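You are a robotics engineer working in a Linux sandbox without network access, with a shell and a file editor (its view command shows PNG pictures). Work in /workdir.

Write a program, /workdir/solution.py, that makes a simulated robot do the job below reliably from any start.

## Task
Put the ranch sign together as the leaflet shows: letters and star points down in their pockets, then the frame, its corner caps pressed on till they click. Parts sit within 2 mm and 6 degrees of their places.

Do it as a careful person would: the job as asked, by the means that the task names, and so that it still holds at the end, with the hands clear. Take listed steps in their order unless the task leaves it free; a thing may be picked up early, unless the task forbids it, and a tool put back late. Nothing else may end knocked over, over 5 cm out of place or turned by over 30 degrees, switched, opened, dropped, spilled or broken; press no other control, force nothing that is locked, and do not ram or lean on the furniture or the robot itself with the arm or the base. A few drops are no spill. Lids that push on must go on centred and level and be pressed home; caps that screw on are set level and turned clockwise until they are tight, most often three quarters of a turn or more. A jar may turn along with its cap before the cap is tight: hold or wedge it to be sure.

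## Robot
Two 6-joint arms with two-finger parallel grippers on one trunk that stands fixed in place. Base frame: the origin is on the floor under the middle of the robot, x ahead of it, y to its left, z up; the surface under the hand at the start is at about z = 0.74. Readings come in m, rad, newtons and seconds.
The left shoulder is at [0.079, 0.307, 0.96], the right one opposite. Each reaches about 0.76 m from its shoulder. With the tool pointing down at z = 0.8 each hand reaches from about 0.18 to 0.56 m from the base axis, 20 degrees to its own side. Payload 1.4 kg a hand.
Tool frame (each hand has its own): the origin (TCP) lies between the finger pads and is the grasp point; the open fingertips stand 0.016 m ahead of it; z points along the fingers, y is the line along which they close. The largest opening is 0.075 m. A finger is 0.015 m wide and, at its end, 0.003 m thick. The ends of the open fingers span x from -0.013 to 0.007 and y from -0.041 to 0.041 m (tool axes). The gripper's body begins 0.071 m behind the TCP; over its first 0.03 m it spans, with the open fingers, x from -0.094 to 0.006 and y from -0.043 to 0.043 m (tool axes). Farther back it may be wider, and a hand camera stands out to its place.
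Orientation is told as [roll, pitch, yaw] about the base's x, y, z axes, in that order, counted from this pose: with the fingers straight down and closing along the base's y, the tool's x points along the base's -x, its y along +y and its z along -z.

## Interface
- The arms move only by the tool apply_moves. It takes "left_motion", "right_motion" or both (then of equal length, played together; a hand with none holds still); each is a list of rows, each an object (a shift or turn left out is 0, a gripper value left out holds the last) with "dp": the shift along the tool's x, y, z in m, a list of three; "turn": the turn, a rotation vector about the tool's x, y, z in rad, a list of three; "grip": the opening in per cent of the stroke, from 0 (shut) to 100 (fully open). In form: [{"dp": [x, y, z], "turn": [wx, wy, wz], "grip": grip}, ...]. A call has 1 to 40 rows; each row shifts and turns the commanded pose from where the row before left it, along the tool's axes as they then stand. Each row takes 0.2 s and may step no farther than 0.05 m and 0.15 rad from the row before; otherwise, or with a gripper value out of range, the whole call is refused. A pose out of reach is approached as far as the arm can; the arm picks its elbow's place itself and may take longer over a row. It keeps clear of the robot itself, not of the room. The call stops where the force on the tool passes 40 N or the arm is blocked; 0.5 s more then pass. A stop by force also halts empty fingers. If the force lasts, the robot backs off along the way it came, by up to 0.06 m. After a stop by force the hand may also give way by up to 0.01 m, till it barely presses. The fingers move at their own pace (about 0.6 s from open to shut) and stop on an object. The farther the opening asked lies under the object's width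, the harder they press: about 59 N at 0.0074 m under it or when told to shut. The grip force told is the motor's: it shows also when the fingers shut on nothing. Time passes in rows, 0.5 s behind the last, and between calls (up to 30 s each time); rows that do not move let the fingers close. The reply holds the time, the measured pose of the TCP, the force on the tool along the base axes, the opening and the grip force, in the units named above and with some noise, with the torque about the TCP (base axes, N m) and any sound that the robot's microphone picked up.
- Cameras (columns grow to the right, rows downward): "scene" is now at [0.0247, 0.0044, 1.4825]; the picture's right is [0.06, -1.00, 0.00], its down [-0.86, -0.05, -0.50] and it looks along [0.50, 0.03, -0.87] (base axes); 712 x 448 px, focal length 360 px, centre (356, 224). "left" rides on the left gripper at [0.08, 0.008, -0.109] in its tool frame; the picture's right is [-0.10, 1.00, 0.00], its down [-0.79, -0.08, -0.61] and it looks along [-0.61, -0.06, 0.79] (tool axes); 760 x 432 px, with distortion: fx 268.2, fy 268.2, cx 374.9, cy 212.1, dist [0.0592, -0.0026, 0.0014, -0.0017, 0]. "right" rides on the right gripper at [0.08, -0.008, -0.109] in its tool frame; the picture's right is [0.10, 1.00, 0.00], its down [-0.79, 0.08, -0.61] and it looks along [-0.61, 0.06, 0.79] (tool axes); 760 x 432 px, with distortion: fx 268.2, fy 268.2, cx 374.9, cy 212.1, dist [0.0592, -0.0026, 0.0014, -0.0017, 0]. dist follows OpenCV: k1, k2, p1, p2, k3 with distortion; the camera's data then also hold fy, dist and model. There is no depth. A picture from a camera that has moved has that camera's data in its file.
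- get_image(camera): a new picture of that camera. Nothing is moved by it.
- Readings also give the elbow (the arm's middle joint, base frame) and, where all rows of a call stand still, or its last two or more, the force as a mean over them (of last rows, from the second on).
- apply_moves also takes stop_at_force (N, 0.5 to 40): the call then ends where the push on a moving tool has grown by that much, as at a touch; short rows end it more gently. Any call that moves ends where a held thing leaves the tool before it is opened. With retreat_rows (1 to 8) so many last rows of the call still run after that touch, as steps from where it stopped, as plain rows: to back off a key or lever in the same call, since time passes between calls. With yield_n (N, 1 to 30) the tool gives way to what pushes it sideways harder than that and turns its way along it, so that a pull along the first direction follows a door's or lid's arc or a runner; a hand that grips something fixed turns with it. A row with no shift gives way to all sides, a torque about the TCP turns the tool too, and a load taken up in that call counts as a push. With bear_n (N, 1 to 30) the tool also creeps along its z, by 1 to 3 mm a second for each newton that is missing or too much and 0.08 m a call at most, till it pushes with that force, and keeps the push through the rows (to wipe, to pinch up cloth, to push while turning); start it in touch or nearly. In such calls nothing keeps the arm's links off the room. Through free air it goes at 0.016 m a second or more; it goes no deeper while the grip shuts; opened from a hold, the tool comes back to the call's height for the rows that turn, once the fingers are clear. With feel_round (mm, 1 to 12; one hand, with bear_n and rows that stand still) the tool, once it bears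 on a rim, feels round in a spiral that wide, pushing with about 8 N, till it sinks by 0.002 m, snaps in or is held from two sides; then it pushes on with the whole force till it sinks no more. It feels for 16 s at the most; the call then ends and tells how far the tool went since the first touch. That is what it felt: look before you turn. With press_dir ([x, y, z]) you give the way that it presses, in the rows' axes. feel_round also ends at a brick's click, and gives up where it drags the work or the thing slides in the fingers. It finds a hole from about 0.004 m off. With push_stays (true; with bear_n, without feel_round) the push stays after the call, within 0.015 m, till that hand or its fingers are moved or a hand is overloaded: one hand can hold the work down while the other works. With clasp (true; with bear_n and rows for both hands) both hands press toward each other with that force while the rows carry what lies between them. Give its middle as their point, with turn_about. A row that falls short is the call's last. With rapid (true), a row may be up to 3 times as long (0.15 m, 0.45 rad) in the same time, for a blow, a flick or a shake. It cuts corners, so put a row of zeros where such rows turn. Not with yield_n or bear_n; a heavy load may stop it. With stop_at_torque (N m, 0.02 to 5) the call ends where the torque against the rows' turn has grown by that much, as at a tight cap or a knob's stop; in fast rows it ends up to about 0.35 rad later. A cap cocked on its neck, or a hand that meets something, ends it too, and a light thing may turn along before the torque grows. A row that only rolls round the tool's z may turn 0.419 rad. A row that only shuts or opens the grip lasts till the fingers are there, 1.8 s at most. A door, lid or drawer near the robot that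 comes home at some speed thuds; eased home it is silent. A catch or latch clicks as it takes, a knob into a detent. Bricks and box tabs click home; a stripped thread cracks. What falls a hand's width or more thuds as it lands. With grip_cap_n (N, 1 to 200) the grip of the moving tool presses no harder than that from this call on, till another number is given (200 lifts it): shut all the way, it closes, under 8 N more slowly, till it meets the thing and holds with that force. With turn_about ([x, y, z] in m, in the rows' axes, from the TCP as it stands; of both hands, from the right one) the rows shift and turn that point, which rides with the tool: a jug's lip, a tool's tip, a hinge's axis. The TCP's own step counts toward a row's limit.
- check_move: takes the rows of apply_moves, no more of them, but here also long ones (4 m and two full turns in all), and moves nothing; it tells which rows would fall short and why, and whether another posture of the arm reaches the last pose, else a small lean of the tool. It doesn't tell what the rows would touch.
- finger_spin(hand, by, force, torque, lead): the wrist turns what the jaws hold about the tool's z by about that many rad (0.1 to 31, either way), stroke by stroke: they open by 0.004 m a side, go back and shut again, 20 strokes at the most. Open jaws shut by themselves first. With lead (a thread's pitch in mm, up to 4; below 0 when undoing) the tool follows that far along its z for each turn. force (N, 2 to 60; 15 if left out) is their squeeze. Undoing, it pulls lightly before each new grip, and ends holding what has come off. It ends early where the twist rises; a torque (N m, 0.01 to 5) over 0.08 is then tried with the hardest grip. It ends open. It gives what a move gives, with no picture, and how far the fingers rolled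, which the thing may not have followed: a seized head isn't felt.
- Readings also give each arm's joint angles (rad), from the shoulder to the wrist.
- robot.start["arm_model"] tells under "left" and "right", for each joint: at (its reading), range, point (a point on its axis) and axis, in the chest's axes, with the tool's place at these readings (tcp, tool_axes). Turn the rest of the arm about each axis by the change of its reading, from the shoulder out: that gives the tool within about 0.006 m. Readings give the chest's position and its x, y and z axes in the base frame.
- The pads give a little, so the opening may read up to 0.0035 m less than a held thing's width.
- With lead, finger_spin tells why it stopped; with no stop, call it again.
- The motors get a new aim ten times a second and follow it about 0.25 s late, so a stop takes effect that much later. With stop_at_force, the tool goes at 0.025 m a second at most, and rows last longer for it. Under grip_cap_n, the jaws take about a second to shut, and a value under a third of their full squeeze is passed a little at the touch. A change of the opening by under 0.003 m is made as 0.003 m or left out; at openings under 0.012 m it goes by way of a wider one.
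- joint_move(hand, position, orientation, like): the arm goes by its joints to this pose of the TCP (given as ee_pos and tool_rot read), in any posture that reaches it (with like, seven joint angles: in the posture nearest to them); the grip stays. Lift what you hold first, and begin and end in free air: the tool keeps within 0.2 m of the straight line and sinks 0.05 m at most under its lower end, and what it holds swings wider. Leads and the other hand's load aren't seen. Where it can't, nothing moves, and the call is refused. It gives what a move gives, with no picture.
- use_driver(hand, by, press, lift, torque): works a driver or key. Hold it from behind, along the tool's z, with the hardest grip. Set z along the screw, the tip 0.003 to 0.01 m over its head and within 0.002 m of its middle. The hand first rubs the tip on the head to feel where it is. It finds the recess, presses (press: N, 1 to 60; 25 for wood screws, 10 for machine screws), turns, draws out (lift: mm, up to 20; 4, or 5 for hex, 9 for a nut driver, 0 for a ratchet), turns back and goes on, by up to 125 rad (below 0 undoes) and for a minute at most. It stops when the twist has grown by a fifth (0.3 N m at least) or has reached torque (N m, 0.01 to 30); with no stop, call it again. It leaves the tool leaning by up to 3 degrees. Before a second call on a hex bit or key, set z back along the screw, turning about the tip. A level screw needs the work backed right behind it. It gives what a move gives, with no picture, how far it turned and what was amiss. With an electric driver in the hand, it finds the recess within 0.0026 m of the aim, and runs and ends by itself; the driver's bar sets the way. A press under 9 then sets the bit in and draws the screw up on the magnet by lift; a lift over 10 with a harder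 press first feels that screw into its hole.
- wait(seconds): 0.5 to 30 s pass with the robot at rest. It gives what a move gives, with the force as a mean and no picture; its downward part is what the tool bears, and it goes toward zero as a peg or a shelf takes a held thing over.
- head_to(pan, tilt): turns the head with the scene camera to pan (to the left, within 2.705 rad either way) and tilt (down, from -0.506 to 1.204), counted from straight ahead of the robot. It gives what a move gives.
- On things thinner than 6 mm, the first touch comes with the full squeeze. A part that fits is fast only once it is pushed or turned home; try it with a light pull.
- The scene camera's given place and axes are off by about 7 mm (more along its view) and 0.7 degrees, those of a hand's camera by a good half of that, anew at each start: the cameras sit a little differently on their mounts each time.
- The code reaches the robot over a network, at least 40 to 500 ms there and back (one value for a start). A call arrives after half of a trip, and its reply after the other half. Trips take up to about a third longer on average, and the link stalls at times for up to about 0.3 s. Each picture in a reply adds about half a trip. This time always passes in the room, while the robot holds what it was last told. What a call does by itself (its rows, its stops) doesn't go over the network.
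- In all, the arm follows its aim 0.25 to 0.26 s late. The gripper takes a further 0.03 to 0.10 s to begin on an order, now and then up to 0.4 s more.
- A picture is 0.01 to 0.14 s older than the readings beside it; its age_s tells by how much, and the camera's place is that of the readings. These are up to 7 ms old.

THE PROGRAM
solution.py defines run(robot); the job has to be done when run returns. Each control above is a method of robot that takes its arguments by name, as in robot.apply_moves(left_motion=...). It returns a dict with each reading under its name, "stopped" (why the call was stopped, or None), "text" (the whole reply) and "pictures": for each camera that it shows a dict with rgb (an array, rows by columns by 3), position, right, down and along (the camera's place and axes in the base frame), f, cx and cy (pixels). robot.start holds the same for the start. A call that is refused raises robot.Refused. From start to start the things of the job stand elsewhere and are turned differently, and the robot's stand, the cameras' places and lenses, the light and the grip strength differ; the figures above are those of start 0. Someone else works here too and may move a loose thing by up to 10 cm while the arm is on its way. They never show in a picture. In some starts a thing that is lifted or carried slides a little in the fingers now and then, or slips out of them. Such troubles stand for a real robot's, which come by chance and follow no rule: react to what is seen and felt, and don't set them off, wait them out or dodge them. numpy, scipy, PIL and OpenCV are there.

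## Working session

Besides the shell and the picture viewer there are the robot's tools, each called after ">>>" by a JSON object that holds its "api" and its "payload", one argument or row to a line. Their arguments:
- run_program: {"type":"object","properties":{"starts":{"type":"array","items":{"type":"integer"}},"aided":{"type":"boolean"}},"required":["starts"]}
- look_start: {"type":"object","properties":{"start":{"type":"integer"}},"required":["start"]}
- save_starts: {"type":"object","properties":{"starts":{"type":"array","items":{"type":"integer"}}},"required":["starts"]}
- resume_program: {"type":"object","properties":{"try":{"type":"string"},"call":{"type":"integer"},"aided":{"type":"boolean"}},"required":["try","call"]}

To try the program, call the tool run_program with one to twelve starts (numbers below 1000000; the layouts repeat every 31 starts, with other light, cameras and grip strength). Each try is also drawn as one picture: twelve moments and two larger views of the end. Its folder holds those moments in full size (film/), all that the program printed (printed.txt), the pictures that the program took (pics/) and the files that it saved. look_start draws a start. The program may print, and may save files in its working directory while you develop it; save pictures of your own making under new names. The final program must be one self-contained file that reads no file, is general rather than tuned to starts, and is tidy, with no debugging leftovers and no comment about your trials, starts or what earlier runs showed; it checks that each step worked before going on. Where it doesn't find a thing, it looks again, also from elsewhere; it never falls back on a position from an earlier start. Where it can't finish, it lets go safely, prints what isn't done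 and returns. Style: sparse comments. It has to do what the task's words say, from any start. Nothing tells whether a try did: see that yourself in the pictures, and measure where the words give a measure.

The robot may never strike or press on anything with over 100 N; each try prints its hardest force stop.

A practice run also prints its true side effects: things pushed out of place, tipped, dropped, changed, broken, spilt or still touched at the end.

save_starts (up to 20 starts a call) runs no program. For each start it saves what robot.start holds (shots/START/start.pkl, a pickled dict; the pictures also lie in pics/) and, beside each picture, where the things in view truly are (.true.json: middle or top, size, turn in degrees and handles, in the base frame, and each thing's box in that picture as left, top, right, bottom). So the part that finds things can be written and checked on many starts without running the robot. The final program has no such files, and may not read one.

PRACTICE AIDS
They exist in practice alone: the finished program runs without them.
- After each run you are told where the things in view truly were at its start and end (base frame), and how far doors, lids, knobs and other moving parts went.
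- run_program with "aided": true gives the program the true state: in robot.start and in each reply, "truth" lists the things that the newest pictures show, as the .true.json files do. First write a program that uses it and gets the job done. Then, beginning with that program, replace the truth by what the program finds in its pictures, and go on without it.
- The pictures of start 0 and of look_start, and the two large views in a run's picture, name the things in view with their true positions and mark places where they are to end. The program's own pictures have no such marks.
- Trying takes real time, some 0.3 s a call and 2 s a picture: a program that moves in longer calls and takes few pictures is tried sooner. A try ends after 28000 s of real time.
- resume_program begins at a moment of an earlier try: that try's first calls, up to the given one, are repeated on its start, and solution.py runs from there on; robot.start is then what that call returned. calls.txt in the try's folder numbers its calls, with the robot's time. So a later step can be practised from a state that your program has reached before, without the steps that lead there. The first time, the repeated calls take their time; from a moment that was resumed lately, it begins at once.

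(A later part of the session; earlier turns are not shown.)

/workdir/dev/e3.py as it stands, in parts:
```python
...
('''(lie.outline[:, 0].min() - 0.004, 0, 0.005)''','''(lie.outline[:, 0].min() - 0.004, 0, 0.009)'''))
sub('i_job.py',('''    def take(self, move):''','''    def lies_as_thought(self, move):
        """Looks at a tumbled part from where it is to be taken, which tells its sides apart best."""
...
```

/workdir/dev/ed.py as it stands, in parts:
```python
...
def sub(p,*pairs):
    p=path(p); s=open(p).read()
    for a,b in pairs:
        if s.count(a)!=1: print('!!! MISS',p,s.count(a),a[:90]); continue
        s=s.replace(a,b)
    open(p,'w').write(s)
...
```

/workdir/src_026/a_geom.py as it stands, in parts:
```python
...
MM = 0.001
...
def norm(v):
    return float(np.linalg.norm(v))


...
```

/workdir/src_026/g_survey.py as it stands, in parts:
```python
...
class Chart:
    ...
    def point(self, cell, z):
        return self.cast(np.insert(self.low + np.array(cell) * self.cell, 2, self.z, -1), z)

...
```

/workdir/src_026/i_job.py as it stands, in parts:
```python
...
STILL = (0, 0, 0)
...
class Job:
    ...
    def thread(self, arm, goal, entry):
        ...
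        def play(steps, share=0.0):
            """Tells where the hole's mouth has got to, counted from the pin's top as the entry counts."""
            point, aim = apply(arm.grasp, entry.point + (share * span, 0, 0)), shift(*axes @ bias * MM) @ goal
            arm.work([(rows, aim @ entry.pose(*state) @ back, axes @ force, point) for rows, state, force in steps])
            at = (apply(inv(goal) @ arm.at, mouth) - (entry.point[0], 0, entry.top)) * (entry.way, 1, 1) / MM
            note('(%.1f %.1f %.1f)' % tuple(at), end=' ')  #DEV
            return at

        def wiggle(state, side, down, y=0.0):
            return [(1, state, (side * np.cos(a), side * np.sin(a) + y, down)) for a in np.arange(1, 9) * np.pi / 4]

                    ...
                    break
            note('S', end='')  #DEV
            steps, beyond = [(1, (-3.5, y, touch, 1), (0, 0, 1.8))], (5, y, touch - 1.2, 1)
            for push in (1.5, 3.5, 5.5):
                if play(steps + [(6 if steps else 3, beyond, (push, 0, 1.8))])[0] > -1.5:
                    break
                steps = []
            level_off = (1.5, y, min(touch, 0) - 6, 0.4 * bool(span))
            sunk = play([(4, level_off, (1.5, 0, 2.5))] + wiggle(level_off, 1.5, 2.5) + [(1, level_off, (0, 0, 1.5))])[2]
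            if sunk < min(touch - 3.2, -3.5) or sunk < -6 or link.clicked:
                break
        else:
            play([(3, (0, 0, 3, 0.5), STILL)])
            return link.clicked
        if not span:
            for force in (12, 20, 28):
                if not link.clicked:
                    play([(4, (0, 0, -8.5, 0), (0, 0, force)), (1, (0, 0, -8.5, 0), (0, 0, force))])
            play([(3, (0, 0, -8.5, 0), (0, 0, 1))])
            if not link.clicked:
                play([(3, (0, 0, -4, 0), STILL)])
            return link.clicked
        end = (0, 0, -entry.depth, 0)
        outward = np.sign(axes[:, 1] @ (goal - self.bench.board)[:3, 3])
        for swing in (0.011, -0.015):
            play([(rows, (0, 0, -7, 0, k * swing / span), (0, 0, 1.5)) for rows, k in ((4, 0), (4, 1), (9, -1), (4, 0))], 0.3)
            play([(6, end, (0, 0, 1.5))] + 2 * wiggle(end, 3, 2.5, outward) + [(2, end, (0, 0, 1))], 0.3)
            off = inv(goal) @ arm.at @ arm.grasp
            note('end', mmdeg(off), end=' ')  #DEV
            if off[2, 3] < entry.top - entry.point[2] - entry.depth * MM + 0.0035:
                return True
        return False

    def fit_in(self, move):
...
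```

```bash
cd /workdir; cat src/h_plan.py
```

```text
# ---------------------------------------------------------------- grasps

PAD = np.array([(6.3, 15.5), (-4.5, 15.5), (-17.5, 1.6), (-52, -41), (6.3, -41)])
LEANS = (-30, -15, 0, 10, 20, 28, 35, 41, 46)
RISE, WITHDRAWAL = 0.045, 0.036


def hand_points():
    """Points on the hand (tool axes), and the way each goes as the jaws open."""
    points = []
    for z in (15.5, 12, 8, 4, 0, -6, -16, -30, -45, -60):
        back = np.interp(-z, -PAD[1:4, 1], PAD[1:4, 0])
        thick = np.interp(-z, (-15.5, 12, 54), (2.8, 7.4, 25))
        points += [(x, way * thick, z, way) for x in np.linspace(back, 6.3, 6 if z > -10 else 4) for way in (-1, 1)]
        points += [(x, 0, z, way) for x in (back, 6.3) for way in (-1, 1)]
    points += [(x, y, z, 0) for x in (-94, -45, 6) for y in (-50, 0, 50) for z in (-68, -120)]
    points += [(x, y, z, 0) for x in (66, 98) for y in (-24, 0, 24) for z in (-102, -130)]
    points += [(35, y, -125, 0) for y in (-15, 15)] + [(x, y, -185, 0) for x, y in circle(48, -44, 0, 6)]
    points = np.array(points, float)
    return points[:, :3] * MM, np.outer(points[:, 3], (0, 0.5, 0))


HAND_POINTS, HAND_OPENS = hand_points()
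BULK = np.array([(x, way * y, -125) for x, y in ((98, 24), (6, 50), (-94, 50)) for way in (-1, 1)]) * MM


class Grasp:
    """A way to hold a part: the tool's pose in the part's frame, from figures in mm and degrees."""

    def __init__(self, x, y, heading, width, cost, tip, top, lean):
        self.lean, self.width, self.cost = lean * DEG, width * MM, cost + (lean / (45 if lean > 0 else 30)) ** 2
        ahead, _, up = apply(tool((0, 0, 0), 0, self.lean), np.insert(PAD, 1, 0, 1)).T
        low = up.min()
        cut = [ahead[k - 1] + (ahead[k] - ahead[k - 1]) * (h - up[k - 1]) / (up[k] - up[k - 1])
               for h in [low + 0.55 * (top - tip)] for k in range(len(up)) if (up[k] > h) != (up[k - 1] > h)]
        self.pinch = np.array([x, y, (tip + top) / 2]) * MM
        self.T = flat(x * MM, y * MM, tip * MM, heading * DEG) @ tool((-np.mean(cut) * MM, 0, -low * MM), 0, self.lean)

    def squeezed(self, seen):
        """The part's pose in the tool's frame once the pads have centred it and turned it square."""
        ideal = inv(self.T)
        point, turn = apply(seen, self.pinch), to_vec(seen @ self.T)[4]
        point[1] = apply(ideal, self.pinch)[1]
        return pose(ry(turn) @ ideal[:3, :3], point) @ shift(*-self.pinch)


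def grasp_table(pinches, tip, top, turns=(0, 180)):
    return [Grasp(x, y, heading + turn, width, cost, tip - 2.5 * (lean > 38), top, lean)
            for x, y, heading, width, cost in pinches for turn in turns for lean in LEANS]


UPRIGHTS = [(0, 0, 90, 40, 0), (14.5, 0, 0, 52, 0.6), (-14.5, 0, 0, 52, 0.6)]
GRASPS = {kind: grasp_table(pinches, 7.5, 18) for kind, pinches in zip(LETTER_KINDS, (
    [(-1, 10, 90, 38, 0.2), (-14.5, 0, 0, 52, 0.6)],
    [(-s * 1.9, -19.8, 90 + s * 15.1, 40.5, 0.3) for s in (-1, 1)],
    UPRIGHTS, [(0, 13, 90, 40, 0.4), (0, -13, 90, 40, 0.4), (0, 0, 0, 52, 0)], UPRIGHTS))}
GRASPS[STAR] = grasp_table([(-s * 1.35, -4, 90 + s * 17.4, 20.8, 0) for s in (-1, 1)], 8, 17.5)
GRASPS[SHORT] = grasp_table([(-65, 0, 0, 22, 0), (-40, 0, 0, 22, 0.5)], 5.5, 16, [0])
GRASPS[LONG] = grasp_table([(-110, 0, 0, 22, 0), (-85, 0, 0, 22, 0.5)], 5.5, 16, [0])
GRASPS[CAP] = grasp_table([(0, 0, 0, 19.8, 0)], 5.5, 12, [0])
GRASPS.update({lie: grasp_table([(0, lie.pinch, 90, np.ptp(lie.outline[:, 0]) / MM, 0)], 9.5, 17) for lie in TUMBLED})


def rolled(lie):
    """A tumbled part's pose when it is held past its balance, with its edge or the finger under it just down."""
    R = ry(-62 * DEG)
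    return pose(R, (0.012, 0, -(np.vstack([lie.shape.V, (lie.outline[:, 0].min() - 0.004, 0, 0.009)]) @ R[2]).min()))


class Entry:
    """A way into a pocket: tilted, one corner first, which then slides against its walls (mm and degrees).

    The part rises from that corner steeply in the direction across, and gently in the direction along.
    """

    def __init__(self, corner, across, along, steep=10, off=3.5):
        self.point, self.across, self.along = (np.array([*v, 0.0]) for v in (np.array(corner) * MM, across, along))
        slope = (steep * self.across + 4 * self.along) * DEG
        self.tilt, self.off = np.array([slope[1], -slope[0], 0]), off * MM
        self.hover, self.cost = self.pose(1, 1, 14, 1), 0
        self.stations = np.array([self.pose(1, 1, -1, 1), np.eye(4)])

    def pose(self, across, along, height, tilt, yaw=0.0):
        """The part's pose in its place's frame; height is the corner's, above the board's face."""
        spot = self.point + self.off * (across * self.across + along * self.along) + (0, 0, (POCKET + height) * MM)
        return to_pose(np.r_[spot, tilt * self.tilt + (0, 0, yaw * DEG)]) @ shift(*-self.point)


class Threading:
    """A way onto a pin, for the hole whose mouth is at this point of the part (mm and degrees).

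    The part comes down pitched, so that the pin's edge dips into the hole and stops it as it slides on.
    """

    def __init__(self, x, z, top, pitch, bank=0):
        self.point, self.top, self.pitch, self.bank = np.array([x, 0, z]) * MM, top * MM, pitch * DEG, bank * DEG
        self.depth, self.way = top - z if abs(bank) <= 5 else 5, np.sign(pitch)
        self.hover, self.cost = self.pose(-3.5, 0, 10, 1), abs(bank) / 4 + (abs(bank) > 5)
        self.stations = np.array([self.pose(0, 0, 0, 1), self.pose(0, 0, -self.depth, 0)])

    def pose(self, x, y, height, tilt, yaw=0.0):
        """The part's pose in its place's frame; height is the mouth's, above the pin's top."""
        spot = (self.point[0] + self.way * x * MM, y * MM, self.top + height * MM)
        return pose(rz(yaw) @ ry(-tilt * self.pitch) @ rx(self.bank), spot) @ shift(*-self.point)


def corner_entries(x, y, signs=((-1, -1), (-1, 1), (1, -1), (1, 1))):
    return [Entry((a * x, b * y), (-a, 0), (0, -b)) for a, b in signs]


BANKS = (0, 3, -3, 5, -5, 9, -9, 13, -13, 17, -17)
ENTRIES = dict(zip(LETTER_KINDS, (
    corner_entries(20, 26, [(-1, -1), (-1, 1)]) + corner_entries(18, 19, [(1, 1)]),
    [Entry((a * x, -26 * b), (-0.966 * a, -0.26), (-0.26 * a * b, 0.966 * b))
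     for a in (-1, 1) for x, b in ((21, 1), (7, -1))],
    corner_entries(20, 26, [(-1, -1), (1, 1)]), corner_entries(20, 18), corner_entries(20, 26))))
ENTRIES[STAR] = [Entry((0, -23.25), (0, 1), (0, 0), 12, 7)]
ENTRIES[SHORT] = [Threading(-103, 0, PIN_TOP, 8, bank) for bank in BANKS]
ENTRIES[LONG] = [Threading(-149, 8, PIN_TOP, 8, bank) for bank in BANKS]
ENTRIES[CAP] = [Threading(0, 0, PIN_TOP - 16, pitch) for pitch in (13, -13)]


# ---------------------------------------------------------------- routes

def room(blocks, T, opening):
    """The hand's clearance at each of these tool poses; what isn't a fingertip is held to a wider berth."""
    X = (HAND_POINTS + HAND_OPENS * np.reshape(opening, (-1, 1, 1))) @ T[:, :3, :3].transpose(0, 2, 1)
    X = X + T[:, None, :3, 3]
    gap, low, high = X[..., 2] - TABLE_Z + 0.002, X.min(1) - 0.02, X.max(1) + 0.02
    for block in blocks:
        near = ((low < (*block.corners.max(0), block.top)) & (high > (*block.corners.min(0), 0))).all(1)
        gap[near] = np.minimum(gap[near], block.gap(X[near]))
    return (gap - 0.004 * (HAND_POINTS[:, 2] < -0.02)).min(1)


def crowding(gap):
    return np.where(gap < -0.001, np.inf, 2 * np.maximum(1 - gap / 0.004, 0) ** 2)


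def strain(arm, T, spare=0.007):
    """What it costs the arm to work at these tool poses; infinite where it can't."""
    behind = (T[..., 0, :3] @ BULK.T).min(-1) + T[..., 0, 3]
    cost = np.maximum((0.21 - behind) / 0.018, 0) ** 2
    for lift in (0, 0.03):
        q, slack = arm.body.rough(shift(z=lift) @ T)
        margin = np.minimum(q - JOINT_LOW, JOINT_HIGH - q).min(-1)
        stretch = np.maximum(1 - slack / 0.04, 0) ** 2 + 5 * np.maximum(1 - slack / 0.02, 0) ** 2
        cost = cost + np.where((slack < spare) | (margin < 0.05), np.inf, stretch + np.maximum(1 - margin / 0.25, 0) ** 2)
    return 0.75 * cost


def twins(kind, T):
    """The poses in which the part looks the same."""
    return np.array([T @ pose(rz(a)) for a in np.arange(0, 2 * np.pi - 1e-6, kind.period or 10 * DEG)])


def rim_of(kind):
    P = hull(kind.outline)
    return np.vstack([np.linspace(a, b, 2 + int(norm(b - a) / 0.012)) for a, b in zip(P, np.roll(P, 1, 0))])


class Move:
    """One carry of a part: to its place, by one of the entries, or (with no place) to a spot on the way."""

    def __init__(self, part, arm, grasp, start, end, place=None, entries=()):
        self.part, self.arm, self.grasp, self.start, self.end = part, arm, grasp, start, end
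        self.place, self.entries = place, entries


class Planner:
    """Weighs all ways to bring a part to a place, directly or set down between for another grasp."""

    RELAY, YAWS = 1.5, 18

    def __init__(self, bench, arms, part, sour):
        self.bench, self.part, self.kind, self.blocks = bench, part, part.kind, bench.blocks(part)
        self.holds = [(arm, grasp) for arm in arms for grasp in GRASPS[part.kind]]
        self.arms, self.tools = arms, np.array([grasp.T for _, grasp in self.holds])
        self.widths = np.array([grasp.width for _, grasp in self.holds])
        self.own = np.array([grasp.cost + sour[arm, grasp] for arm, grasp in self.holds])
        self.starts = twins(part.kind, part.T)
        self.taking = np.minimum(self.costs(self.starts, 0.008), self.costs(self.starts, 0.004) + 3)
        if part.kind not in TUMBLED:
            self.ends = [(place, T) for place in bench.open_places(part.kind)
                         for T in twins(part.kind, bench.goal(part.kind, place))]
            self.entering = self.entry_costs()
            self.placing = self.entering.min((1, 2))

    def costs(self, poses, spare=None):
        """The cost of each hold with the part at each pose; with spare, also of the room round the open hand."""
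        T = poses.reshape(-1, 4, 4) @ self.tools[:, None]
        cost = np.vstack([strain(arm, half) for arm, half in zip(self.arms, np.split(T, len(self.arms)))])
        if spare is not None:
            h, k = np.nonzero(np.isfinite(cost))
            cost[h, k] += crowding(room(self.blocks, T[h, k], self.widths[h] + spare))
        return cost.reshape(-1, *poses.shape[:-2])

    def entry_costs(self):
        entries, placed = ENTRIES[self.kind], self.bench.placed(self.kind)
        poses = np.array([[T @ entry.stations for entry in entries] for _, T in self.ends])
        cost = np.maximum(self.costs(poses[:, :, 0], 0), self.costs(poses[:, :, 1], 0.003))
        cost += np.array([entry.cost for entry in entries])
        cost += np.array([(grasp.lean / (32 * DEG)) ** 2 for _, grasp in self.holds])[:, None, None]
        if self.kind is STAR and placed:
            cost += np.array([2.0 * all((place + k) % 5 not in placed for k in (-1, 1)) for place, _ in self.ends])[:, None]
        return cost

    def spots(self):
        """Poses on bare table or board, and how unhandy each is."""
        B, cell = self.bench.board, 0.002
        free = np.zeros((500, 700), np.uint8)

        def cells(X):
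            return np.round(outline_at(X, inv(B)) / cell + (350, 250)).astype(np.int32)

        def paint(corners, value):
            cv2.fillConvexPoly(free, cells(corners), value)

        for outline, value in ((TABLE, 1), (box(0.179, 0.133), 0), (box(0.160, 0.114), 1)):
            paint(outline_at(outline, B), value)
        for kind in LETTER_KINDS + [STAR]:
            for T in kind.places:
                paint(hull(outline_at(kind.outline, B @ T)), 0)
        for block in self.blocks[2:]:
            paint(block.corners, 0)
        paint(box(0.21, 1), 0)
        free = cv2.distanceTransform(free, cv2.DIST_L2, 3) * cell
        grid = np.mgrid[-380:381:40, -180:141:40].reshape(2, -1).T * MM
        middles = [xy for xy in outline_at(grid, B) if free[tuple(cells(xy)[::-1])] > 0.025]
        turns = np.array([pose(rz(yaw_of(B) + 2 * np.pi * k / self.YAWS)) for k in range(self.YAWS)])
        poses = np.array([shift(*xy, self.bench.floor(xy)) @ turns for xy in middles])
        at = cells(rim_of(self.kind) @ poses[..., :2, :2].swapaxes(-1, -2) + poses[..., None, :2, 3])
        gap = free[at[..., 1].clip(0, 499), at[..., 0].clip(0, 699)].min(-1)
        away = np.linalg.norm(poses[..., :2, 3] - B[:2, 3], axis=-1)
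        murky = (self.kind.whole is CAP) & (poses[..., 2, 3] > TABLE_Z)
        return poses, np.where(gap < 0.012, np.inf, 2 * np.maximum(1 - gap / 0.028, 0) ** 2 + 2 * away + 3 * murky)

    def refuge(self, first, attitude=np.eye(4)):
        """The best hold, given a first cost for each, and the pose to let the part go in with it; or None."""
        poses, unhandy = self.spots()
        far = np.min([np.linalg.norm((poses[..., :3, 3] - arm.body.shoulder)[..., :2], axis=-1) for arm in self.arms], 0)
        poses = poses @ attitude
        cost = self.costs(poses) + unhandy + 30 * np.maximum(np.abs(far - 0.38) - 0.06, 0) + first[:, None, None]
        order = np.argsort(cost, None)[:np.isfinite(cost).sum()]
        for k in range(0, min(len(order), 6000), 300):
            h, spot, yaw = np.unravel_index(order[k:k + 300], cost.shape)
            T = poses[spot, yaw] @ self.tools[h]
            clear = T.copy()
            clear[:, :2, 3] += WITHDRAWAL * poses[spot, yaw][:, :2, 2]
            gaps = np.minimum(*(room(self.blocks, U, self.widths[h] + 0.008) for U in (T, clear)))
            total = cost[h, spot, yaw] + crowding(gaps)
            if np.isfinite(total.min()):
                return h[total.argmin()], poses[spot, yaw][total.argmin()]

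    def relay(self):
        """The cheapest start of a route by way of one or two spots: (cost, hold, spot's pose)."""
        poses, unhandy = self.spots()
        cost = self.costs(poses) + unhandy / 2
        checked, copies = np.zeros(cost.shape, bool), round(2 * np.pi / self.kind.period) if self.kind.period else self.YAWS
        first = self.own + self.taking.min(1) + self.RELAY

        def onward(rest):
            best = (cost + (self.own + rest)[:, None, None]).min(0)
            return np.tile(best.reshape(len(poses), copies, -1).min(1), copies)

        for _ in range(30):
            twice = (cost + onward(self.placing)).min((1, 2)) + 2 * self.RELAY
            total = cost + onward(np.minimum(self.placing, twice)) + first[:, None, None]
            h, spot, yaw = np.unravel_index(total.argmin(), total.shape)
            if checked[h, spot, yaw] or not np.isfinite(total[h, spot, yaw]):
                break
            hs, yaws = np.nonzero(np.isfinite(cost[:, spot]))
            cost[hs, spot, yaws] += crowding(room(self.blocks, poses[spot, yaws] @ self.tools[hs], self.widths[hs] + 0.008))
            checked[:, spot] = True
        return total[h, spot, yaw] if checked[h, spot, yaw] else np.inf, h, poses[spot, yaw]

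    def move(self, hold, *end):
        return Move(self.part, *self.holds[hold], self.starts[self.taking[hold].argmin()], *end)

    def best(self):
        self.total = 0  #DEV
        if self.kind in TUMBLED:
            way = self.refuge(self.own + self.taking.min(1), rolled(self.kind))
            return way and self.move(*way)
        if not np.isfinite(self.taking.min() + self.placing.min()):
            return None
        direct = self.own + self.taking.min(1) + self.placing
        h = direct.argmin()
        self.total = direct[h]  #DEV
        if direct[h] > (self.own + self.taking.min(1)).min() + (self.own + self.placing).min() + self.RELAY + 0.3:
            cost, hold, spot = self.relay()
            if cost < direct[h]:
                self.total = cost  #DEV
                return self.move(hold, spot)
        if not np.isfinite(direct[h]):
            return None
        k = self.entering[h].min(1).argmin()
        costs = self.entering[h, k]
        entries = [ENTRIES[self.kind][e] for e in np.argsort(costs) if costs[e] < costs.min() + 0.6]
        place, end = self.ends[k]
        return self.move(h, end, place, entries)


def hidden(blocks, arm, T, point):
    """Whether something tall stands between the hand's camera and a point."""
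    X = np.linspace((T @ arm.body.lens)[:3, 3], point, 16)
    return any(block.gap(X).min() < 0.004 for block in blocks if block.top > CEILING)


class Drag:
    """A stroke that draws a part along, with the back of a shut fingertip laid over its far edge."""

    WEDGE = 9.4 * DEG

    def __init__(self, part, arm, heading, length, lean, side, beyond):
        self.part, self.arm, self.out, self.stroke = part, arm, rz(heading)[:, 0], shift(*-length * rz(heading)[:, 0])
        kind, slope = part.kind, np.tan(np.pi / 2 - lean - self.WEDGE)
        ridges = np.linspace(*kind.shape.V[kind.shape.edges[:, :2].T], 17).reshape(-1, 3)
        ahead, aside, up = ((ridges - kind.hub) @ part.T[:3, :3].T @ rz(heading)).T
        k = np.argmax(up + slope * ahead - 0.08 * np.abs(aside))
        self.touch, self.point = ridges[k], np.array([-1.4, 2.8 * side, 15.5]) * MM
        self.hand = tool(beyond * (self.out - (0, 0, slope)), heading + side * np.pi / 2, 0, -side * lean) @ shift(*-self.point)
        bearing = self.touch - np.outer((0.4, 0.5, 0.6, 0.75), up[k] * self.out @ part.T[:3, :3])
        tips = (Block(kind.outline, 0).beside(bearing) > 0).sum()
        self.cost = (lean / (35 * DEG)) ** 2 + (aside[k] / 0.008) ** 2 + 2 * tips + 600 * (0.006 - beyond)

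    @property
    def start(self):
        return shift(*apply(self.part.T, self.touch)) @ self.hand


def best_drag(bench, arms, part):
    """The stroke that best brings a part within reach and into the open, or None."""
    blocks, ways, middle = bench.blocks(part), [], part.T[:3, 3]
    rim, table = np.insert(rim_of(part.kind), 2, 0.002, 1), Block(outline_at(TABLE, bench.board), 0)
    for heading, length in product(np.arange(0, 360, 10) * DEG, (0.05, 0.028)):
        path = np.array([shift(*-s * rz(heading)[:, 0]) for s in np.linspace(0, length, 5)])
        X = np.array([apply(T @ part.T, rim) for T in path])
        gaps = np.min([block.gap(X).min(1) for block in blocks if block.top > middle[2]], 0)
        if gaps.min() < min(gaps[0], 0.002) - MM or table.beside(X[-1]).max() > -0.01:
            continue
        if len({bench.floor(apply(T, middle)) for T in path}) > 1:
            continue
        for arm in arms:
            way = (middle - arm.body.shoulder)[:2]
            if way @ rz(heading)[:2, 0] < norm(way) - max(2 * (0.78 - norm(way)), 0.1):
                continue
            far = norm((apply(path[-1], middle) - arm.body.shoulder)[:2])
            cost = 3 * max(1 - gaps[-1] / 0.025, 0) ** 2 + 100 * max(far - 0.5, 0) + 20 * (0.05 - length)
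            for lean, side, beyond in product(np.array([30, 40, 47, 52, 56, 60, 63, 66]) * DEG, (-1, 1), (0.006, 0.0035)):
                drag = Drag(part, arm, heading, length, lean, side, beyond)
                effort = strain(arm, path @ drag.start, 0.001).max()
                if np.isfinite(effort):
                    ways.append((cost + effort + drag.cost + crowding(room(blocks, path @ drag.start, 0).min())
                                 + 2 * hidden(blocks, arm, drag.start, middle), drag))
    cost, drag = min(ways, key=lambda way: way[0], default=(np.inf, None))
    return drag if np.isfinite(cost) else None


def viewpoint(bench, arms, busy, point, used=()):
    """An arm and a tool pose from which its camera looks aslant at a point, not from the sides used before."""
    ways, blocks = [], bench.blocks()
    for arm, turn, lean, back in product(arms, (0, 0.8, -0.8), (0, 20, 35, 45, 55), (0.075, 0.125)):
        way = point - arm.body.shoulder
        T = tool(point, np.arctan2(way[1], way[0]) + turn, lean * DEG) @ shift(0.02, 0, -back)
        cost = strain(arm, T) + crowding(room(blocks, T[None], STROKE)[0] - 0.01) + 4 * hidden(blocks, arm, T, point)
        cost += abs(turn) + abs(lean - 20) / 30 + 25 * back + 3 * (arm is not busy)
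        ways.append((cost + 4 * any(norm(to_vec(inv(T) @ U)[3:]) < 0.6 for U in used), arm, T))
    cost, arm, T = min(ways, key=lambda way: way[0])
    if not np.isfinite(cost):
        raise Trouble("no hand gets a view of the part")
    return arm, T
```

```bash
cd /workdir/dev; grep -h "  try" ../runs/026_*/out.txt | grep "end \[" | grep "S(" | sed 's/#[0-9]* //g' | cut -c1-420 | head -40
```

```text
  try 0 b0.73/1264 d1.3 h0.71 [-0.6 0.1 -0.7 -0.3 -1.2 -0.4] (-8.0 1.4 -0.9) (-3.8 -0.7 -0.8) S(4.2 0.5 -1.8) (2.9 0.3 -8.5) (1.3 0.9 -10.4) (1.9 0.2 -24.4) end [ 1.9 1. -0.5 0.2 0.3 0.4] HOME
  try 0 b0.70/1221 d1.7 h0.76 [-1.4 0.1 0.4 -0.1 -0.9 0.1] (-5.3 4.4 0.1) (-3.4 -1.9 -0.2) S(4.7 2.5 -5.0) (2.8 0.9 -16.7) (3.2 0.7 -13.6) (2.6 -0.2 -24.2) end [ 2.6 0.3 0.8 0.1 -0.3 0.3] HOME
  try 0 b0.65/1186 d0.9 h0.68 [-1.6 0. 0. 0.1 -0.1 -0.4] (-6.3 -0.5 -0.4) S(2.1 0.0 -1.0) (1.2 -0.5 -10.3) (-0.8 0.2 -9.6) (-0.9 0.8 -15.8) end [-1. 2.5 -1.3 0.3 0.8 0.6] HOME
  try 0 (via 21 0 ) b0.57/1100 d3.1 h0.52|0.65 [-1.6 -0.3 -1.1 -0.9 3.2 -0. ] (-6.4 -1.0 -0.3) S(1.8 -0.0 -6.7) (1.0 0.5 -16.1) (-1.7 0.6 -13.0) (-1.3 1.9 -16.5) end [-1.3 3.3 -0.7 0.4 0.3 0.5] HOME
  try 0 b0.75/1309 d1.7 h0.69 [ 1. 0.1 -1.2 -0.2 -0.5 -0.3] (-5.0 1.3 0.7) S(0.8 -1.6 -4.1) (0.1 -1.3 -8.0) (-0.6 0.4 -8.0) (-1.3 0.1 -22.6) end [-1.4 0.9 1.1 0. 0.5 0.4] HOME
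  try 0 b0.78/1397 d1.3 h0.75 [ 1.3 0.1 -0.8 -0.5 -0.5 -0.3] (-9.0 1.6 1.1) (-5.4 0.2 0.9) S(2.0 0.6 -5.5) (1.2 -0.3 -12.6) (0.9 -0.3 -12.9) (0.3 -1.3 -22.9) end [ 0.3 -1.2 0.1 0. 0.8 0.1] HOME
  try 0 (via 21 0 ) b0.69/1155 d0.8 h0.82 [-1.9 0.1 0.7 0. -0.5 -0.3] (-5.4 -1.9 0.0) S(2.8 -1.0 -3.7) (2.0 -1.3 -11.6) (0.2 -0.2 -10.5) (0.2 -1.1 -15.7) end [ 0.2 -0.2 0.2 -0.1 0.3 0.4] HOME
  try 3 (via 21 0 ) b0.64/1190 d4.6 h0.26|0.36 [ 1.8 0.1 -0.9 0.3 0.3 0.2] (-6.9 0.3 -1.2) (-3.0 -0.3 -4.7) S(2.1 -1.2 -3.8) (1.1 -4.1 -2.5) (-5.2 0.3 -3.8) S(7.6 1.4 -3.5) (8.5 -0.0 -12.1) (6.1 0.1 -10.2) (-1.1 20.2 -22.6) end [-1.2 21.8 -8.6 8.7 1. 0.1] HOME
  try 0 b0.73/1267 d0.8 h0.73 [-0.6 0.1 -1. -0. -0.1 -0.1] (-5.9 0.2 0.3) S(-0.1 1.4 0.2) (-0.5 0.6 0.0) (-4.8 2.5 0.2) S(4.2 2.9 0.1) (2.1 0.7 -10.4) (1.3 1.1 -9.9) (2.2 0.2 -24.2) end [ 2.2 0.7 0.2 -0.1 0.1 0.3] HOME
  try 0 b0.65/889 d3.8 h0.65 [-1.6 0.2 0.8 0.4 -0.3 -0. ] (-3.5 2.2 0.3) (-5.6 -0.5 0.4) S(4.6 1.8 -8.6) (2.8 0.2 -15.2) (1.0 -0.5 -13.6) (1.7 -1.4 -24.2) end [ 1.7 -1. 0.4 -0. -0.1 0.2] HOME
  try 0 b0.65/1155 d1.1 h0.74 [-1.2 0. 0.2 -0.3 -0.3 -0.2] (-7.5 -2.2 -0.4) (-1.6 -0.3 -0.4) S(1.8 0.6 -2.7) (1.0 0.5 -9.6) (-0.8 1.0 -9.9) (-0.6 1.3 -15.7) end [-0.6 1.8 -0.1 -0.1 0.3 0.2] HOME
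  try 0 b0.62/1114 d3.1 h0.65 [ 2.1 -0.1 -1.3 0.1 4.1 0.3] (-7.4 -2.9 -1.7) (-3.5 0.6 -3.5) S(-0.5 0.2 -10.1) (-1.7 0.4 -11.2) (-2.2 1.3 -10.7) (-2.1 1.2 -17.9) end [-2.2 1.5 -3.1 0. 0.6 0.1] HOME
  try 0 b0.73/1263 d2.2 h0.68 [-1.3 -0.3 -1.3 -0.5 3.1 -0.4] (-3.8 -0.8 1.4) S(1.6 1.0 -0.6) (0.4 0.9 -10.2) (-0.2 1.5 -10.9) (1.0 1.6 -22.8) end [ 1. 2. 1.9 0.2 -0.1 0.2] HOME
  try 0 b0.68/1101 d1.4 h0.69 [ 0.5 -0.4 -2.3 -1.2 -0. 0. ] (-5.3 0.7 -0.3) S(3.4 0.7 -0.4) (1.7 1.6 -12.2) (1.4 1.5 -12.6) (0.9 0.3 -24.0) end [0.9 0.6 0.4 0. 0.1 0.1] HOME
  try 0 b0.68/1209 d0.4 h0.74 [-0.8 -0.3 -1. -0.1 0. -0.1] (-6.6 -2.4 0.5) (-3.7 -0.5 0.2) S(2.4 -0.7 -1.7) (1.2 -0.4 -9.3) (-1.7 0.7 -9.7) (-0.5 0.9 -15.6) end [-0.5 1.6 -0.2 -0. 0.4 0.3] HOME
  try 0 b0.57/1047 d1.2 h0.68 [-0.5 -0.4 -0.9 -0.3 0.4 0.3] (-5.3 0.7 -1.6) S(2.8 -0.3 -2.6) (1.8 0.1 -16.9) (-0.2 0.2 -12.5) (-1.5 0.9 -17.7) end [-1.5 1.2 -2.4 0.2 0.5 0.1] HOME
  try 0 b0.74/1256 d0.7 h0.72 [ 0.1 0. -0.3 0.2 -0.1 -0.4] (-5.3 -1.0 0.1) S(1.9 0.8 -3.2) (1.0 0.5 -10.1) (-0.6 0.6 -11.0) (0.9 0.6 -24.3) end [ 0.9 1.3 0.2 -0.2 -0. 0.4] HOME
  try 0 b0.73/1394 d1.5 h0.73 [-0.4 -0.1 -0.2 -0.1 -0.1 -0.4] (-8.5 0.5 -0.6) (-5.1 0.4 -0.3) S(4.7 0.1 -0.6) (3.6 1.0 -12.1) (2.4 0.9 -13.5) (1.8 -0.2 -23.3) end [ 1.8 1. -0.2 -0.3 0.8 0.6] HOME
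  try 0 b0.70/1286 d0.7 h0.61|0.61 [-0.2 -0. -0.9 0.6 -0.9 -0.3] (-5.0 -1.6 0.3) S(2.3 -0.6 -1.0) (1.4 -0.3 -9.6) (-1.2 0.4 -9.9) (-1.2 1.0 -15.1) end [-1.2 2.7 0.5 0.3 0.4 0.6] HOME
  try 0 b0.67/1056 d1.5 h0.57|0.57 [-0.9 -0.2 -0.3 0.2 0.4 -0.2] (-7.1 -2.1 -1.0) (-4.3 -1.8 -1.1) S(2.4 -0.4 -7.9) (1.2 -0.3 -15.3) (-0.8 -0.0 -14.5) (0.2 0.9 -17.1) end [ 0.1 1.6 -1.9 -0.2 0.5 0.3] HOME
  try 0 b0.76/1240 d1.4 h0.76 [-0.2 -0.1 -0.8 0.1 -0.9 0. ] (-6.8 0.9 0.4) (-2.2 -0.9 0.4) S(1.8 1.5 -1.2) (0.9 0.9 -7.6) (-0.2 1.5 -8.8) (-0.0 1.3 -23.0) end [-0. 1.8 0.4 0.1 0.6 0.3] HOME
  try 0 b0.73/1284 d1.7 h0.76 [ 0.1 0.1 -0.4 -0.3 -1.1 0.2] (-5.3 2.3 0.3) (-5.0 1.9 0.4) S(4.2 1.9 -7.3) (2.9 0.7 -13.9) (2.4 0.3 -13.7) (2.6 -0.6 -23.4) end [ 2.6 -0.5 0.9 0.4 0.1 0.1] HOME
  try 0 b0.68/1190 d1.4 h0.69 [ 0.5 -0.1 -0.6 -0.2 0. -0.2] (-7.7 0.2 -1.2) (-4.0 -1.0 -0.8) S(2.8 -0.4 -3.0) (1.6 -0.3 -9.3) (-1.3 -0.4 -9.2) (0.4 0.1 -16.1) end [ 0.3 0.9 -0.6 -0.1 0.4 0.3] HOME
  try 0 (via 21 0 ) b0.62/1143 d2.3 h0.48|0.47 [ 0.6 -0.3 -1.1 0.1 0.4 -0.1] (-6.7 0.6 -1.8) (-2.7 -3.6 -1.9) (-4.5 0.3 -2.2) S(3.4 -1.1 -9.2) (1.7 -0.5 -17.7) (-0.9 -0.0 -13.3) (-1.3 1.3 -18.1) end [-1.4 1.9 -3.1 -0.2 0.6 0.2] HOME
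```

```bash
cd /workdir; cat src/a_geom.py src/b_mesh.py src/c_parts.py
```

```text
from collections import Counter
from contextlib import suppress
from itertools import product

import numpy as np
import cv2
from scipy.ndimage import gaussian_filter1d, maximum_filter1d
from scipy.spatial.transform import Rotation

cv2.setNumThreads(1)
MM = 0.001
DEG = np.pi / 180


# ---------------------------------------------------------------- poses

def rx(a):
    c, s = np.cos(a), np.sin(a)
    return np.array([[1, 0, 0], [0, c, -s], [0, s, c]])


def ry(a):
    c, s = np.cos(a), np.sin(a)
    return np.array([[c, 0, s], [0, 1, 0], [-s, 0, c]])


def rz(a):
    c, s = np.cos(a), np.sin(a)
    return np.array([[c, -s, 0], [s, c, 0], [0, 0, 1]])


def pose(R=None, p=(0, 0, 0)):
    T = np.eye(4)
    if R is not None:
        T[:3, :3] = R
    T[:3, 3] = p
    return T


def shift(x=0.0, y=0.0, z=0.0):
    return pose(None, (x, y, z))


def flat(x, y, z, yaw):
    return pose(rz(yaw), (x, y, z))


def inv(T):
    return pose(T[:3, :3].T, -T[:3, :3].T @ T[:3, 3])


def apply(T, X):
    return np.asarray(X) @ T[:3, :3].T + T[:3, 3]


def to_pose(v):
    return pose(cv2.Rodrigues(np.array(v[3:], float))[0], v[:3])


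def to_vec(T):
    return np.r_[T[:3, 3], Rotation.from_matrix(T[:3, :3]).as_rotvec()]


def tidy(T):
    u, _, v = np.linalg.svd(T[:3, :3])
    return pose(u @ v, T[:3, 3])


def between(A, B, part):
    return A @ to_pose(part * to_vec(inv(A) @ B))


def yaw_of(T):
    return np.arctan2(T[1, 0] - T[0, 1], T[0, 0] + T[1, 1])


def tilt_of(T):
    return np.arccos(np.clip(T[2, 2], -1, 1))


def wrap(a, period=2 * np.pi):
    return (a + period / 2) % period - period / 2


def norm(v):
    return float(np.linalg.norm(v))


def spread(x, y, z, tilt_x, tilt_y, yaw):
    """A pose's uncertainty, given in mm and degrees."""
    return np.array([x * MM, y * MM, z * MM, tilt_x * DEG, tilt_y * DEG, yaw * DEG])


def carried(sigma, T):
    """The covariance of a pose T that rides on a frame with this uncertainty."""
    A = np.kron(np.eye(2), T[:3, :3].T)
    A[:3, 3:] = T[:3, :3].T @ np.cross(np.eye(3), T[:3, 3]).T
    return A * sigma ** 2 @ A.T


# ---------------------------------------------------------------- shapes

class Shape:
    """Flat faces in painting order (by layer, then from far to near)."""

    def __init__(self):
        self.V, self.faces = np.zeros((0, 3)), []

    def points(self, P):
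        self.V = np.vstack([self.V, P])
        return list(range(len(self.V) - len(P), len(self.V)))

    def face(self, loops, colour, layer, smooth=False):
        self.faces.append((loops, colour, layer, smooth))

    def ring(self, outline, z):
        return self.points(np.c_[outline, np.full(len(outline), z)] * MM)

    def band(self, low, high, colour, layer, smooth=False):
        for k in range(len(low)):
            self.face([[low[k - 1], low[k], high[k], high[k - 1]]], colour, layer, smooth)

    def prism(self, outline, z0, z1, top, side, layer=0, holes=(), hole_z=None, hole_side=None):
        loops = []
        for k, line in enumerate([outline, *holes]):
            line = np.array(line, float)[::-1 if k else 1]
            loops.append(self.ring(line, z1))
            low = self.ring(line, hole_z if k and hole_z is not None else z0)
            self.band(low, loops[-1], hole_side if k and hole_side else side, layer, is_round(line))
        self.face(loops, top, layer + 1)
        return self

    def lathe(self, profile, colour, top, layer=0, at=(0, 0)):
        rings = [self.ring(circle(r, *at), z) for r, z in profile]
        for low, high in zip(rings, rings[1:]):
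            self.band(low, high, colour, layer, True)
        self.face([rings[-1]], top, layer + 1, top == colour)
        return self

    def done(self):
        normals, sides = [], {}
        for f, (loops, *_) in enumerate(self.faces):
            P = self.V[loops[0]]
            n = np.cross(P, np.roll(P, -1, 0)).sum(0)
            normals.append(n / norm(n))
            for loop in loops:
                for a, b in zip(loop, loop[1:] + loop[:1]):
                    sides.setdefault((min(a, b), max(a, b)), []).append(f)
        self.normals = np.array(normals)
        self.centres = np.array([self.V[f[0][0]].mean(0) for f in self.faces])
        self.colours = np.array([f[1] for f in self.faces], float)
        self.layers = np.array([f[2] for f in self.faces])
        self.edges = np.array([(a, b, f[0], f[-1]) for (a, b), f in sides.items()])
        smooth = np.array([f[3] for f in self.faces])
        f, g = self.edges[:, 2:].T
        self.soft = smooth[f] & smooth[g] & (f != g)
        return self


def circle(r, x=0.0, y=0.0, n=20):
    a = np.arange(n) * 2 * np.pi / n
    return np.c_[x + r * np.cos(a), y + r * np.sin(a)]


def is_round(line):
    return len(line) == 20


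def box(x, y):
    return np.array([(-x, -y), (x, -y), (x, y), (-x, y)], float)


# ---------------------------------------------------------------- the kit (mm; x right and y up on the sign)

TABLE_Z, FACE_Z = 0.74, 0.7575
POCKET, PIN_TOP = 4.4, 24.5
PINS = box(149, 103)
LETTERS = {
    "R": ([(-20, -26), (-9, -26), (-9, -6), (-2, -6), (7.5, -26), (20, -26), (10, -4.2), (18, 2), (18, 19),
           (11, 26), (-20, 26)], [[(-9, 4.6), (7.2, 4.6), (7.2, 15.8), (-9, 15.8)]]),
    "A": ([(-21, -26), (-9.7, -26), (-7, -16), (7, -16), (9.7, -26), (21, -26), (7, 26), (-7, 26)],
          [[(-4.7, -6.4), (4.7, -6.4), (0.8, 9), (-0.8, 9)]]),
    "N": ([(-20, -26), (-9, -26), (-9, 2), (-7, 2), (8, -26), (20, -26), (20, 26), (9, 26), (9, -2), (7, -2),
           (-8, 26), (-20, 26)], []),
    "C": ([(-20, -18), (-12, -26), (12, -26), (20, -18), (20, -8), (9, -8), (9, -15), (-9, -15), (-9, 15),
           (9, 15), (9, 8), (20, 8), (20, 18), (12, 26), (-12, 26), (-20, 18)], []),
    "H": ([(-20, -26), (-9, -26), (-9, -5.5), (9, -5.5), (9, -26), (20, -26), (20, 26), (9, 26), (9, 5.5),
           (-9, 5.5), (-9, 26), (-20, 26)], []),
}
KITE = np.array([(0, -23.25), (10.85, -8.1), (1.05, 23.5), (-1.05, 23.5), (-10.85, -8.1)])
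KITE_POCKET = np.array([(0, -23.6), (11.13, -8.05), (0, 27.1), (-11.13, -8.05)])
WOOD, WOOD_SIDE, BORE, IRON = (235, 175, 100), (130, 85, 40), (70, 40, 20), (50, 48, 46)


def grown(outline, by):
    P = np.array(outline, float)
    n = (np.roll(P, -1, 0) - P)[:, ::-1] * (1, -1)
    n /= np.linalg.norm(n, axis=1, keepdims=True)
    m = np.roll(n, 1, 0)
    return P + by * (n + m) / (1 + (n * m).sum(1, keepdims=True))


def letter_shape(name, foot):
    return Shape().prism(LETTERS[name][0], foot, 18, (235, 220, 185), (125, 95, 55), 0, LETTERS[name][1])


def star_shape(foot):
    s = Shape()
    low, high, apex = s.ring(KITE, foot), s.ring(KITE, 17.5), s.ring([(0, -8.2)], 22.8)[0]
    s.band(low, high, (120, 30, 25), 0)
    for k in range(len(KITE)):
        s.face([[high[k - 1], high[k], apex]], (190, 55, 45), 1)
    return s


def rail_shape(half, lap_on_top):
    s, holes = Shape(), [circle(4.4, x) for x in (11 - half, half - 11)]
    for z, layer in ((0, 0), (8, 2)):
        if (z > 0) == lap_on_top:
            s.prism(box(half, 11), z, z + 8, WOOD, WOOD_SIDE, layer, holes, None, BORE)
        else:
            s.prism(box(half - 22.3, 11), z, z + 8, WOOD, WOOD_SIDE, layer)
    return s


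class Kind:
    """A sort of part. Its frame lies in the middle of its underside; period is its symmetry about z."""

    def __init__(self, name, shape, outline, height, period, places=(), sunk=None):
        self.name, self.shape, self.period, self.whole = name, shape.done(), period, self
        self.sunk = sunk.done() if sunk else self.shape
        self.outline, self.height = np.array(outline, float) * MM, height * MM
        self.radius = np.linalg.norm(self.outline, axis=1).max()
        self.places = [flat(x * MM, y * MM, z * MM, yaw) for x, y, z, yaw in places]
        moments = cv2.moments(np.float32(outline))
        self.hub = np.array([moments["m10"], moments["m01"], 0]) / moments["m00"] * MM


def hull(points):
    return points[cv2.convexHull(np.float32(points), returnPoints=False)[:, 0]]


def tumbled(kind, down, onward, pinch, period=2 * np.pi):
    """The part lying with the side down underneath. Rolled over toward its -x, it gets to lie on the side onward."""
    z = -np.array(down) / norm(down)
    y = np.cross(onward, z) / norm(np.cross(onward, z))
    R, shape = np.array([np.cross(y, z), y, z]), Shape()
    V = kind.shape.V @ R.T
    origin = np.r_[(V.min(0) + V.max(0))[:2] / 2, V[:, 2].min()]
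    shape.V, shape.faces = V - origin, list(kind.shape.faces)
    shape.face([list(np.flatnonzero(kind.shape.V[:, 2] == 0)[::-1])], shape.faces[0][1], 0)
    lie = Kind(kind.name, shape, hull(shape.V[:, :2] / MM), shape.V[:, 2].max() / MM, period)
    lie.whole, lie.pinch = kind, (R @ pinch - origin / MM)[1]
    return lie


LETTER_KINDS = [Kind(name, letter_shape(name, 0), LETTERS[name][0], 18, 2 * np.pi / (1 + (name in "NH")),
                     [(51 * (k - 2), -53.62, -POCKET, 0)], letter_shape(name, POCKET))
                for k, name in enumerate(LETTERS)]
STAR = Kind("star point", star_shape(0), KITE, 23, 2 * np.pi,
            [(-27.8 * np.sin(a), 30.3 + 27.8 * np.cos(a), -POCKET, a) for a in np.arange(5) * 72 * DEG],
            star_shape(POCKET))
SHORT = Kind("short rail", rail_shape(114, False), box(114, 11), 16, np.pi,
             [(x, 0, 0, np.pi / 2) for x in (149, -149)])
LONG = Kind("long rail", rail_shape(160, True), box(160, 11), 16, np.pi, [(0, y, 0, 0) for y in (103, -103)])
CAP = Kind("cap", Shape().lathe([(9.9, 0), (9.9, 11.7), (8.6, 13.7), (5.2, 15.5), (0.5, 16)], IRON, IRON),
           circle(10), 16, 0, [(x, y, 16, 0) for x, y in PINS])
KINDS = LETTER_KINDS + [STAR, SHORT, LONG, CAP]
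RAILS = (SHORT, LONG)
TUMBLED = [tumbled(CAP, (1, 0, 0), (0, 0, -1), (0, 0, 8)), tumbled(CAP, (0, 0, 1), (1, 0, 0), (0, 0, 8), 0)]
TUMBLED += [tumbled(STAR, down, onward, (0, y, 20)) for s in (-1, 1) for down, onward, y in (
    ((0.955 * s, 0.296, 0), (0, 0, -1), -16), ((0.434 * s, 0.134, 0.891), (0.955 * s, 0.296, 0), -8.2))]


def board_shape():
    pockets = [grown(LETTERS[k.name][0], 0.27) + k.places[0][:2, 3] / MM for k in LETTER_KINDS]
    pockets += [KITE_POCKET @ T[:2, :2].T + T[:2, 3] / MM for T in STAR.places]
    s = Shape().prism(box(178.9, 132.8), -17.5, -8.4, (205, 150, 90), (120, 80, 40))
    s.face([s.ring(box(140, 95), -POCKET)], (160, 100, 55), 2)
    return s.prism(box(160, 114.2), -8.4, 0, (105, 72, 52), (40, 22, 12), 3, pockets, -POCKET).done()


def pin_shape(foot):
    return Shape().lathe([(4, foot), (4, PIN_TOP - 1), (3, PIN_TOP)], (130, 100, 55), (235, 195, 135)).done()


BOARD, PIN = board_shape(), {foot: pin_shape(foot) for foot in (0, 8, 16)}

# The left gripper's outlines as its camera sees them (tool axes, mm), each with the way it goes as the jaws open.
PALM = [(0, [(-0.1, -39.7, -70.7), (0.5, 42.9, -70.8), (-0.5, 42.9, -79.7), (-14.3, 52.2, -83.5),
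             (-13.9, 53.2, -120), (-13.8, -47.8, -120), (-17.8, -47.1, -74.1), (2.4, -35.4, -75.6)]),
        (1, [(5.7, -35, -64.8), (7.9, -32.2, -64.5), (5.9, 23.9, -63.1), (4.1, 25.3, -69.1), (-23.5, 25.5, -69),
             (-18.2, -35.6, -70.2), (7.3, -34.9, -69.6)])]
FINGERS = [(-1, [(6, -0.2, 15.6), (6.2, -2.8, 15.5), (6.6, -7.4, -12.1), (6.9, -24.7, -54.2), (7, -24.6, -62.3),
                 (-44.3, -24.6, -62.4), (-46.7, 5.2, -62.5), (-52.3, -1.9, -40.8), (-17.5, -0.2, 1.6),
                 (-4.5, 0, 15.5)]),
           (1, [(6.2, 0.1, 14.9), (-4.4, 0.1, 15.3), (-17.6, 0.1, 0.9), (-45.1, 1.9, -30.6), (-40.6, -2.4, -61.8),
                (4, 25.4, -69.2), (6.2, 23.7, -49.7), (6.7, 7.5, -12.2), (6.3, 2.7, 15.7)])]


def gripper_shape(outlines, sign, width):
    s = Shape()
    for way, line in outlines:
        P = (np.array(line) * MM + (0, way * width / 2, 0)) * (1, sign, 1)
        facing = np.cross(P, np.roll(P, -1, 0)).sum(0) @ (lens_place(sign)[:3, 3] - P.mean(0)) > 0
        s.face([s.points(P)[::1 if facing else -1]], (52, 50, 48), 0)
    return s.done()


def lens_place(sign):
    axes = [(-0.0979 * sign, 0.9952, 0), (-0.7862, -0.0774 * sign, -0.6131), (-0.6101, -0.06 * sign, 0.7901)]
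    return tidy(pose(np.array(axes).T, (0.0803, 0.0079 * sign, -0.1088)))
```

```bash
cd /workdir/dev; cat > /tmp/e1.py <<'EOF'
from ed import *
sub('i_job.py',
('''            sunk = play([(4, level_off, (1.5, 0, 2.5))] + wiggle(level_off, 1.5, 2.5) + [(1, level_off, (0, 0, 1.5))])[2]
            if sunk < min(touch - 3.2, -3.5) or sunk < -6 or link.clicked:
                break
        else:
            play([(3, (0, 0, 3, 0.5), STILL)])
            return link.clicked
''','''            steps = [(4, level_off, (1.5, 0, 2.5)), *wiggle(level_off, 1.5, 2.5), (1, level_off, (0, 0, 1.5))]
            *spot, sunk = play(steps)
            caught = sunk < max(min(touch - 3.2, -3.5), -6)
            if caught or link.clicked:
                break
        if not link.clicked and (not caught or norm(spot) > 6.5):
            play([(3, (0, 0, 3, 0.5), STILL)])
            return link.clicked
'''),
('''            if off[2, 3] < entry.top - entry.point[2] - entry.depth * MM + 0.0035:
                return True
        return False
''','''            if off[2, 3] < entry.top - entry.point[2] - entry.depth * MM + 0.0035:
                return norm(off[:2, 3]) < 0.0065
        return False
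'''))
EOF
cat ed.py; PYTHONPATH=. python /tmp/e1.py; python build.py dev
```

```text
def path(p): return p if p.startswith('/') else '/workdir/src/'+p+('' if p.endswith('.py') else '.py')
def sub(p,*pairs):
    p=path(p); s=open(p).read()
    for a,b in pairs:
        if s.count(a)!=1: print('!!! MISS',p,s.count(a),a[:90]); continue
        s=s.replace(a,b)
    open(p,'w').write(s)
def cut(p,a,b,new):
    p=path(p); s=open(p).read(); i=s.index(a); j=s.index(b,i+1) if b else len(s)
    open(p,'w').write(s[:i]+new+s[j:])
2222 lines
```

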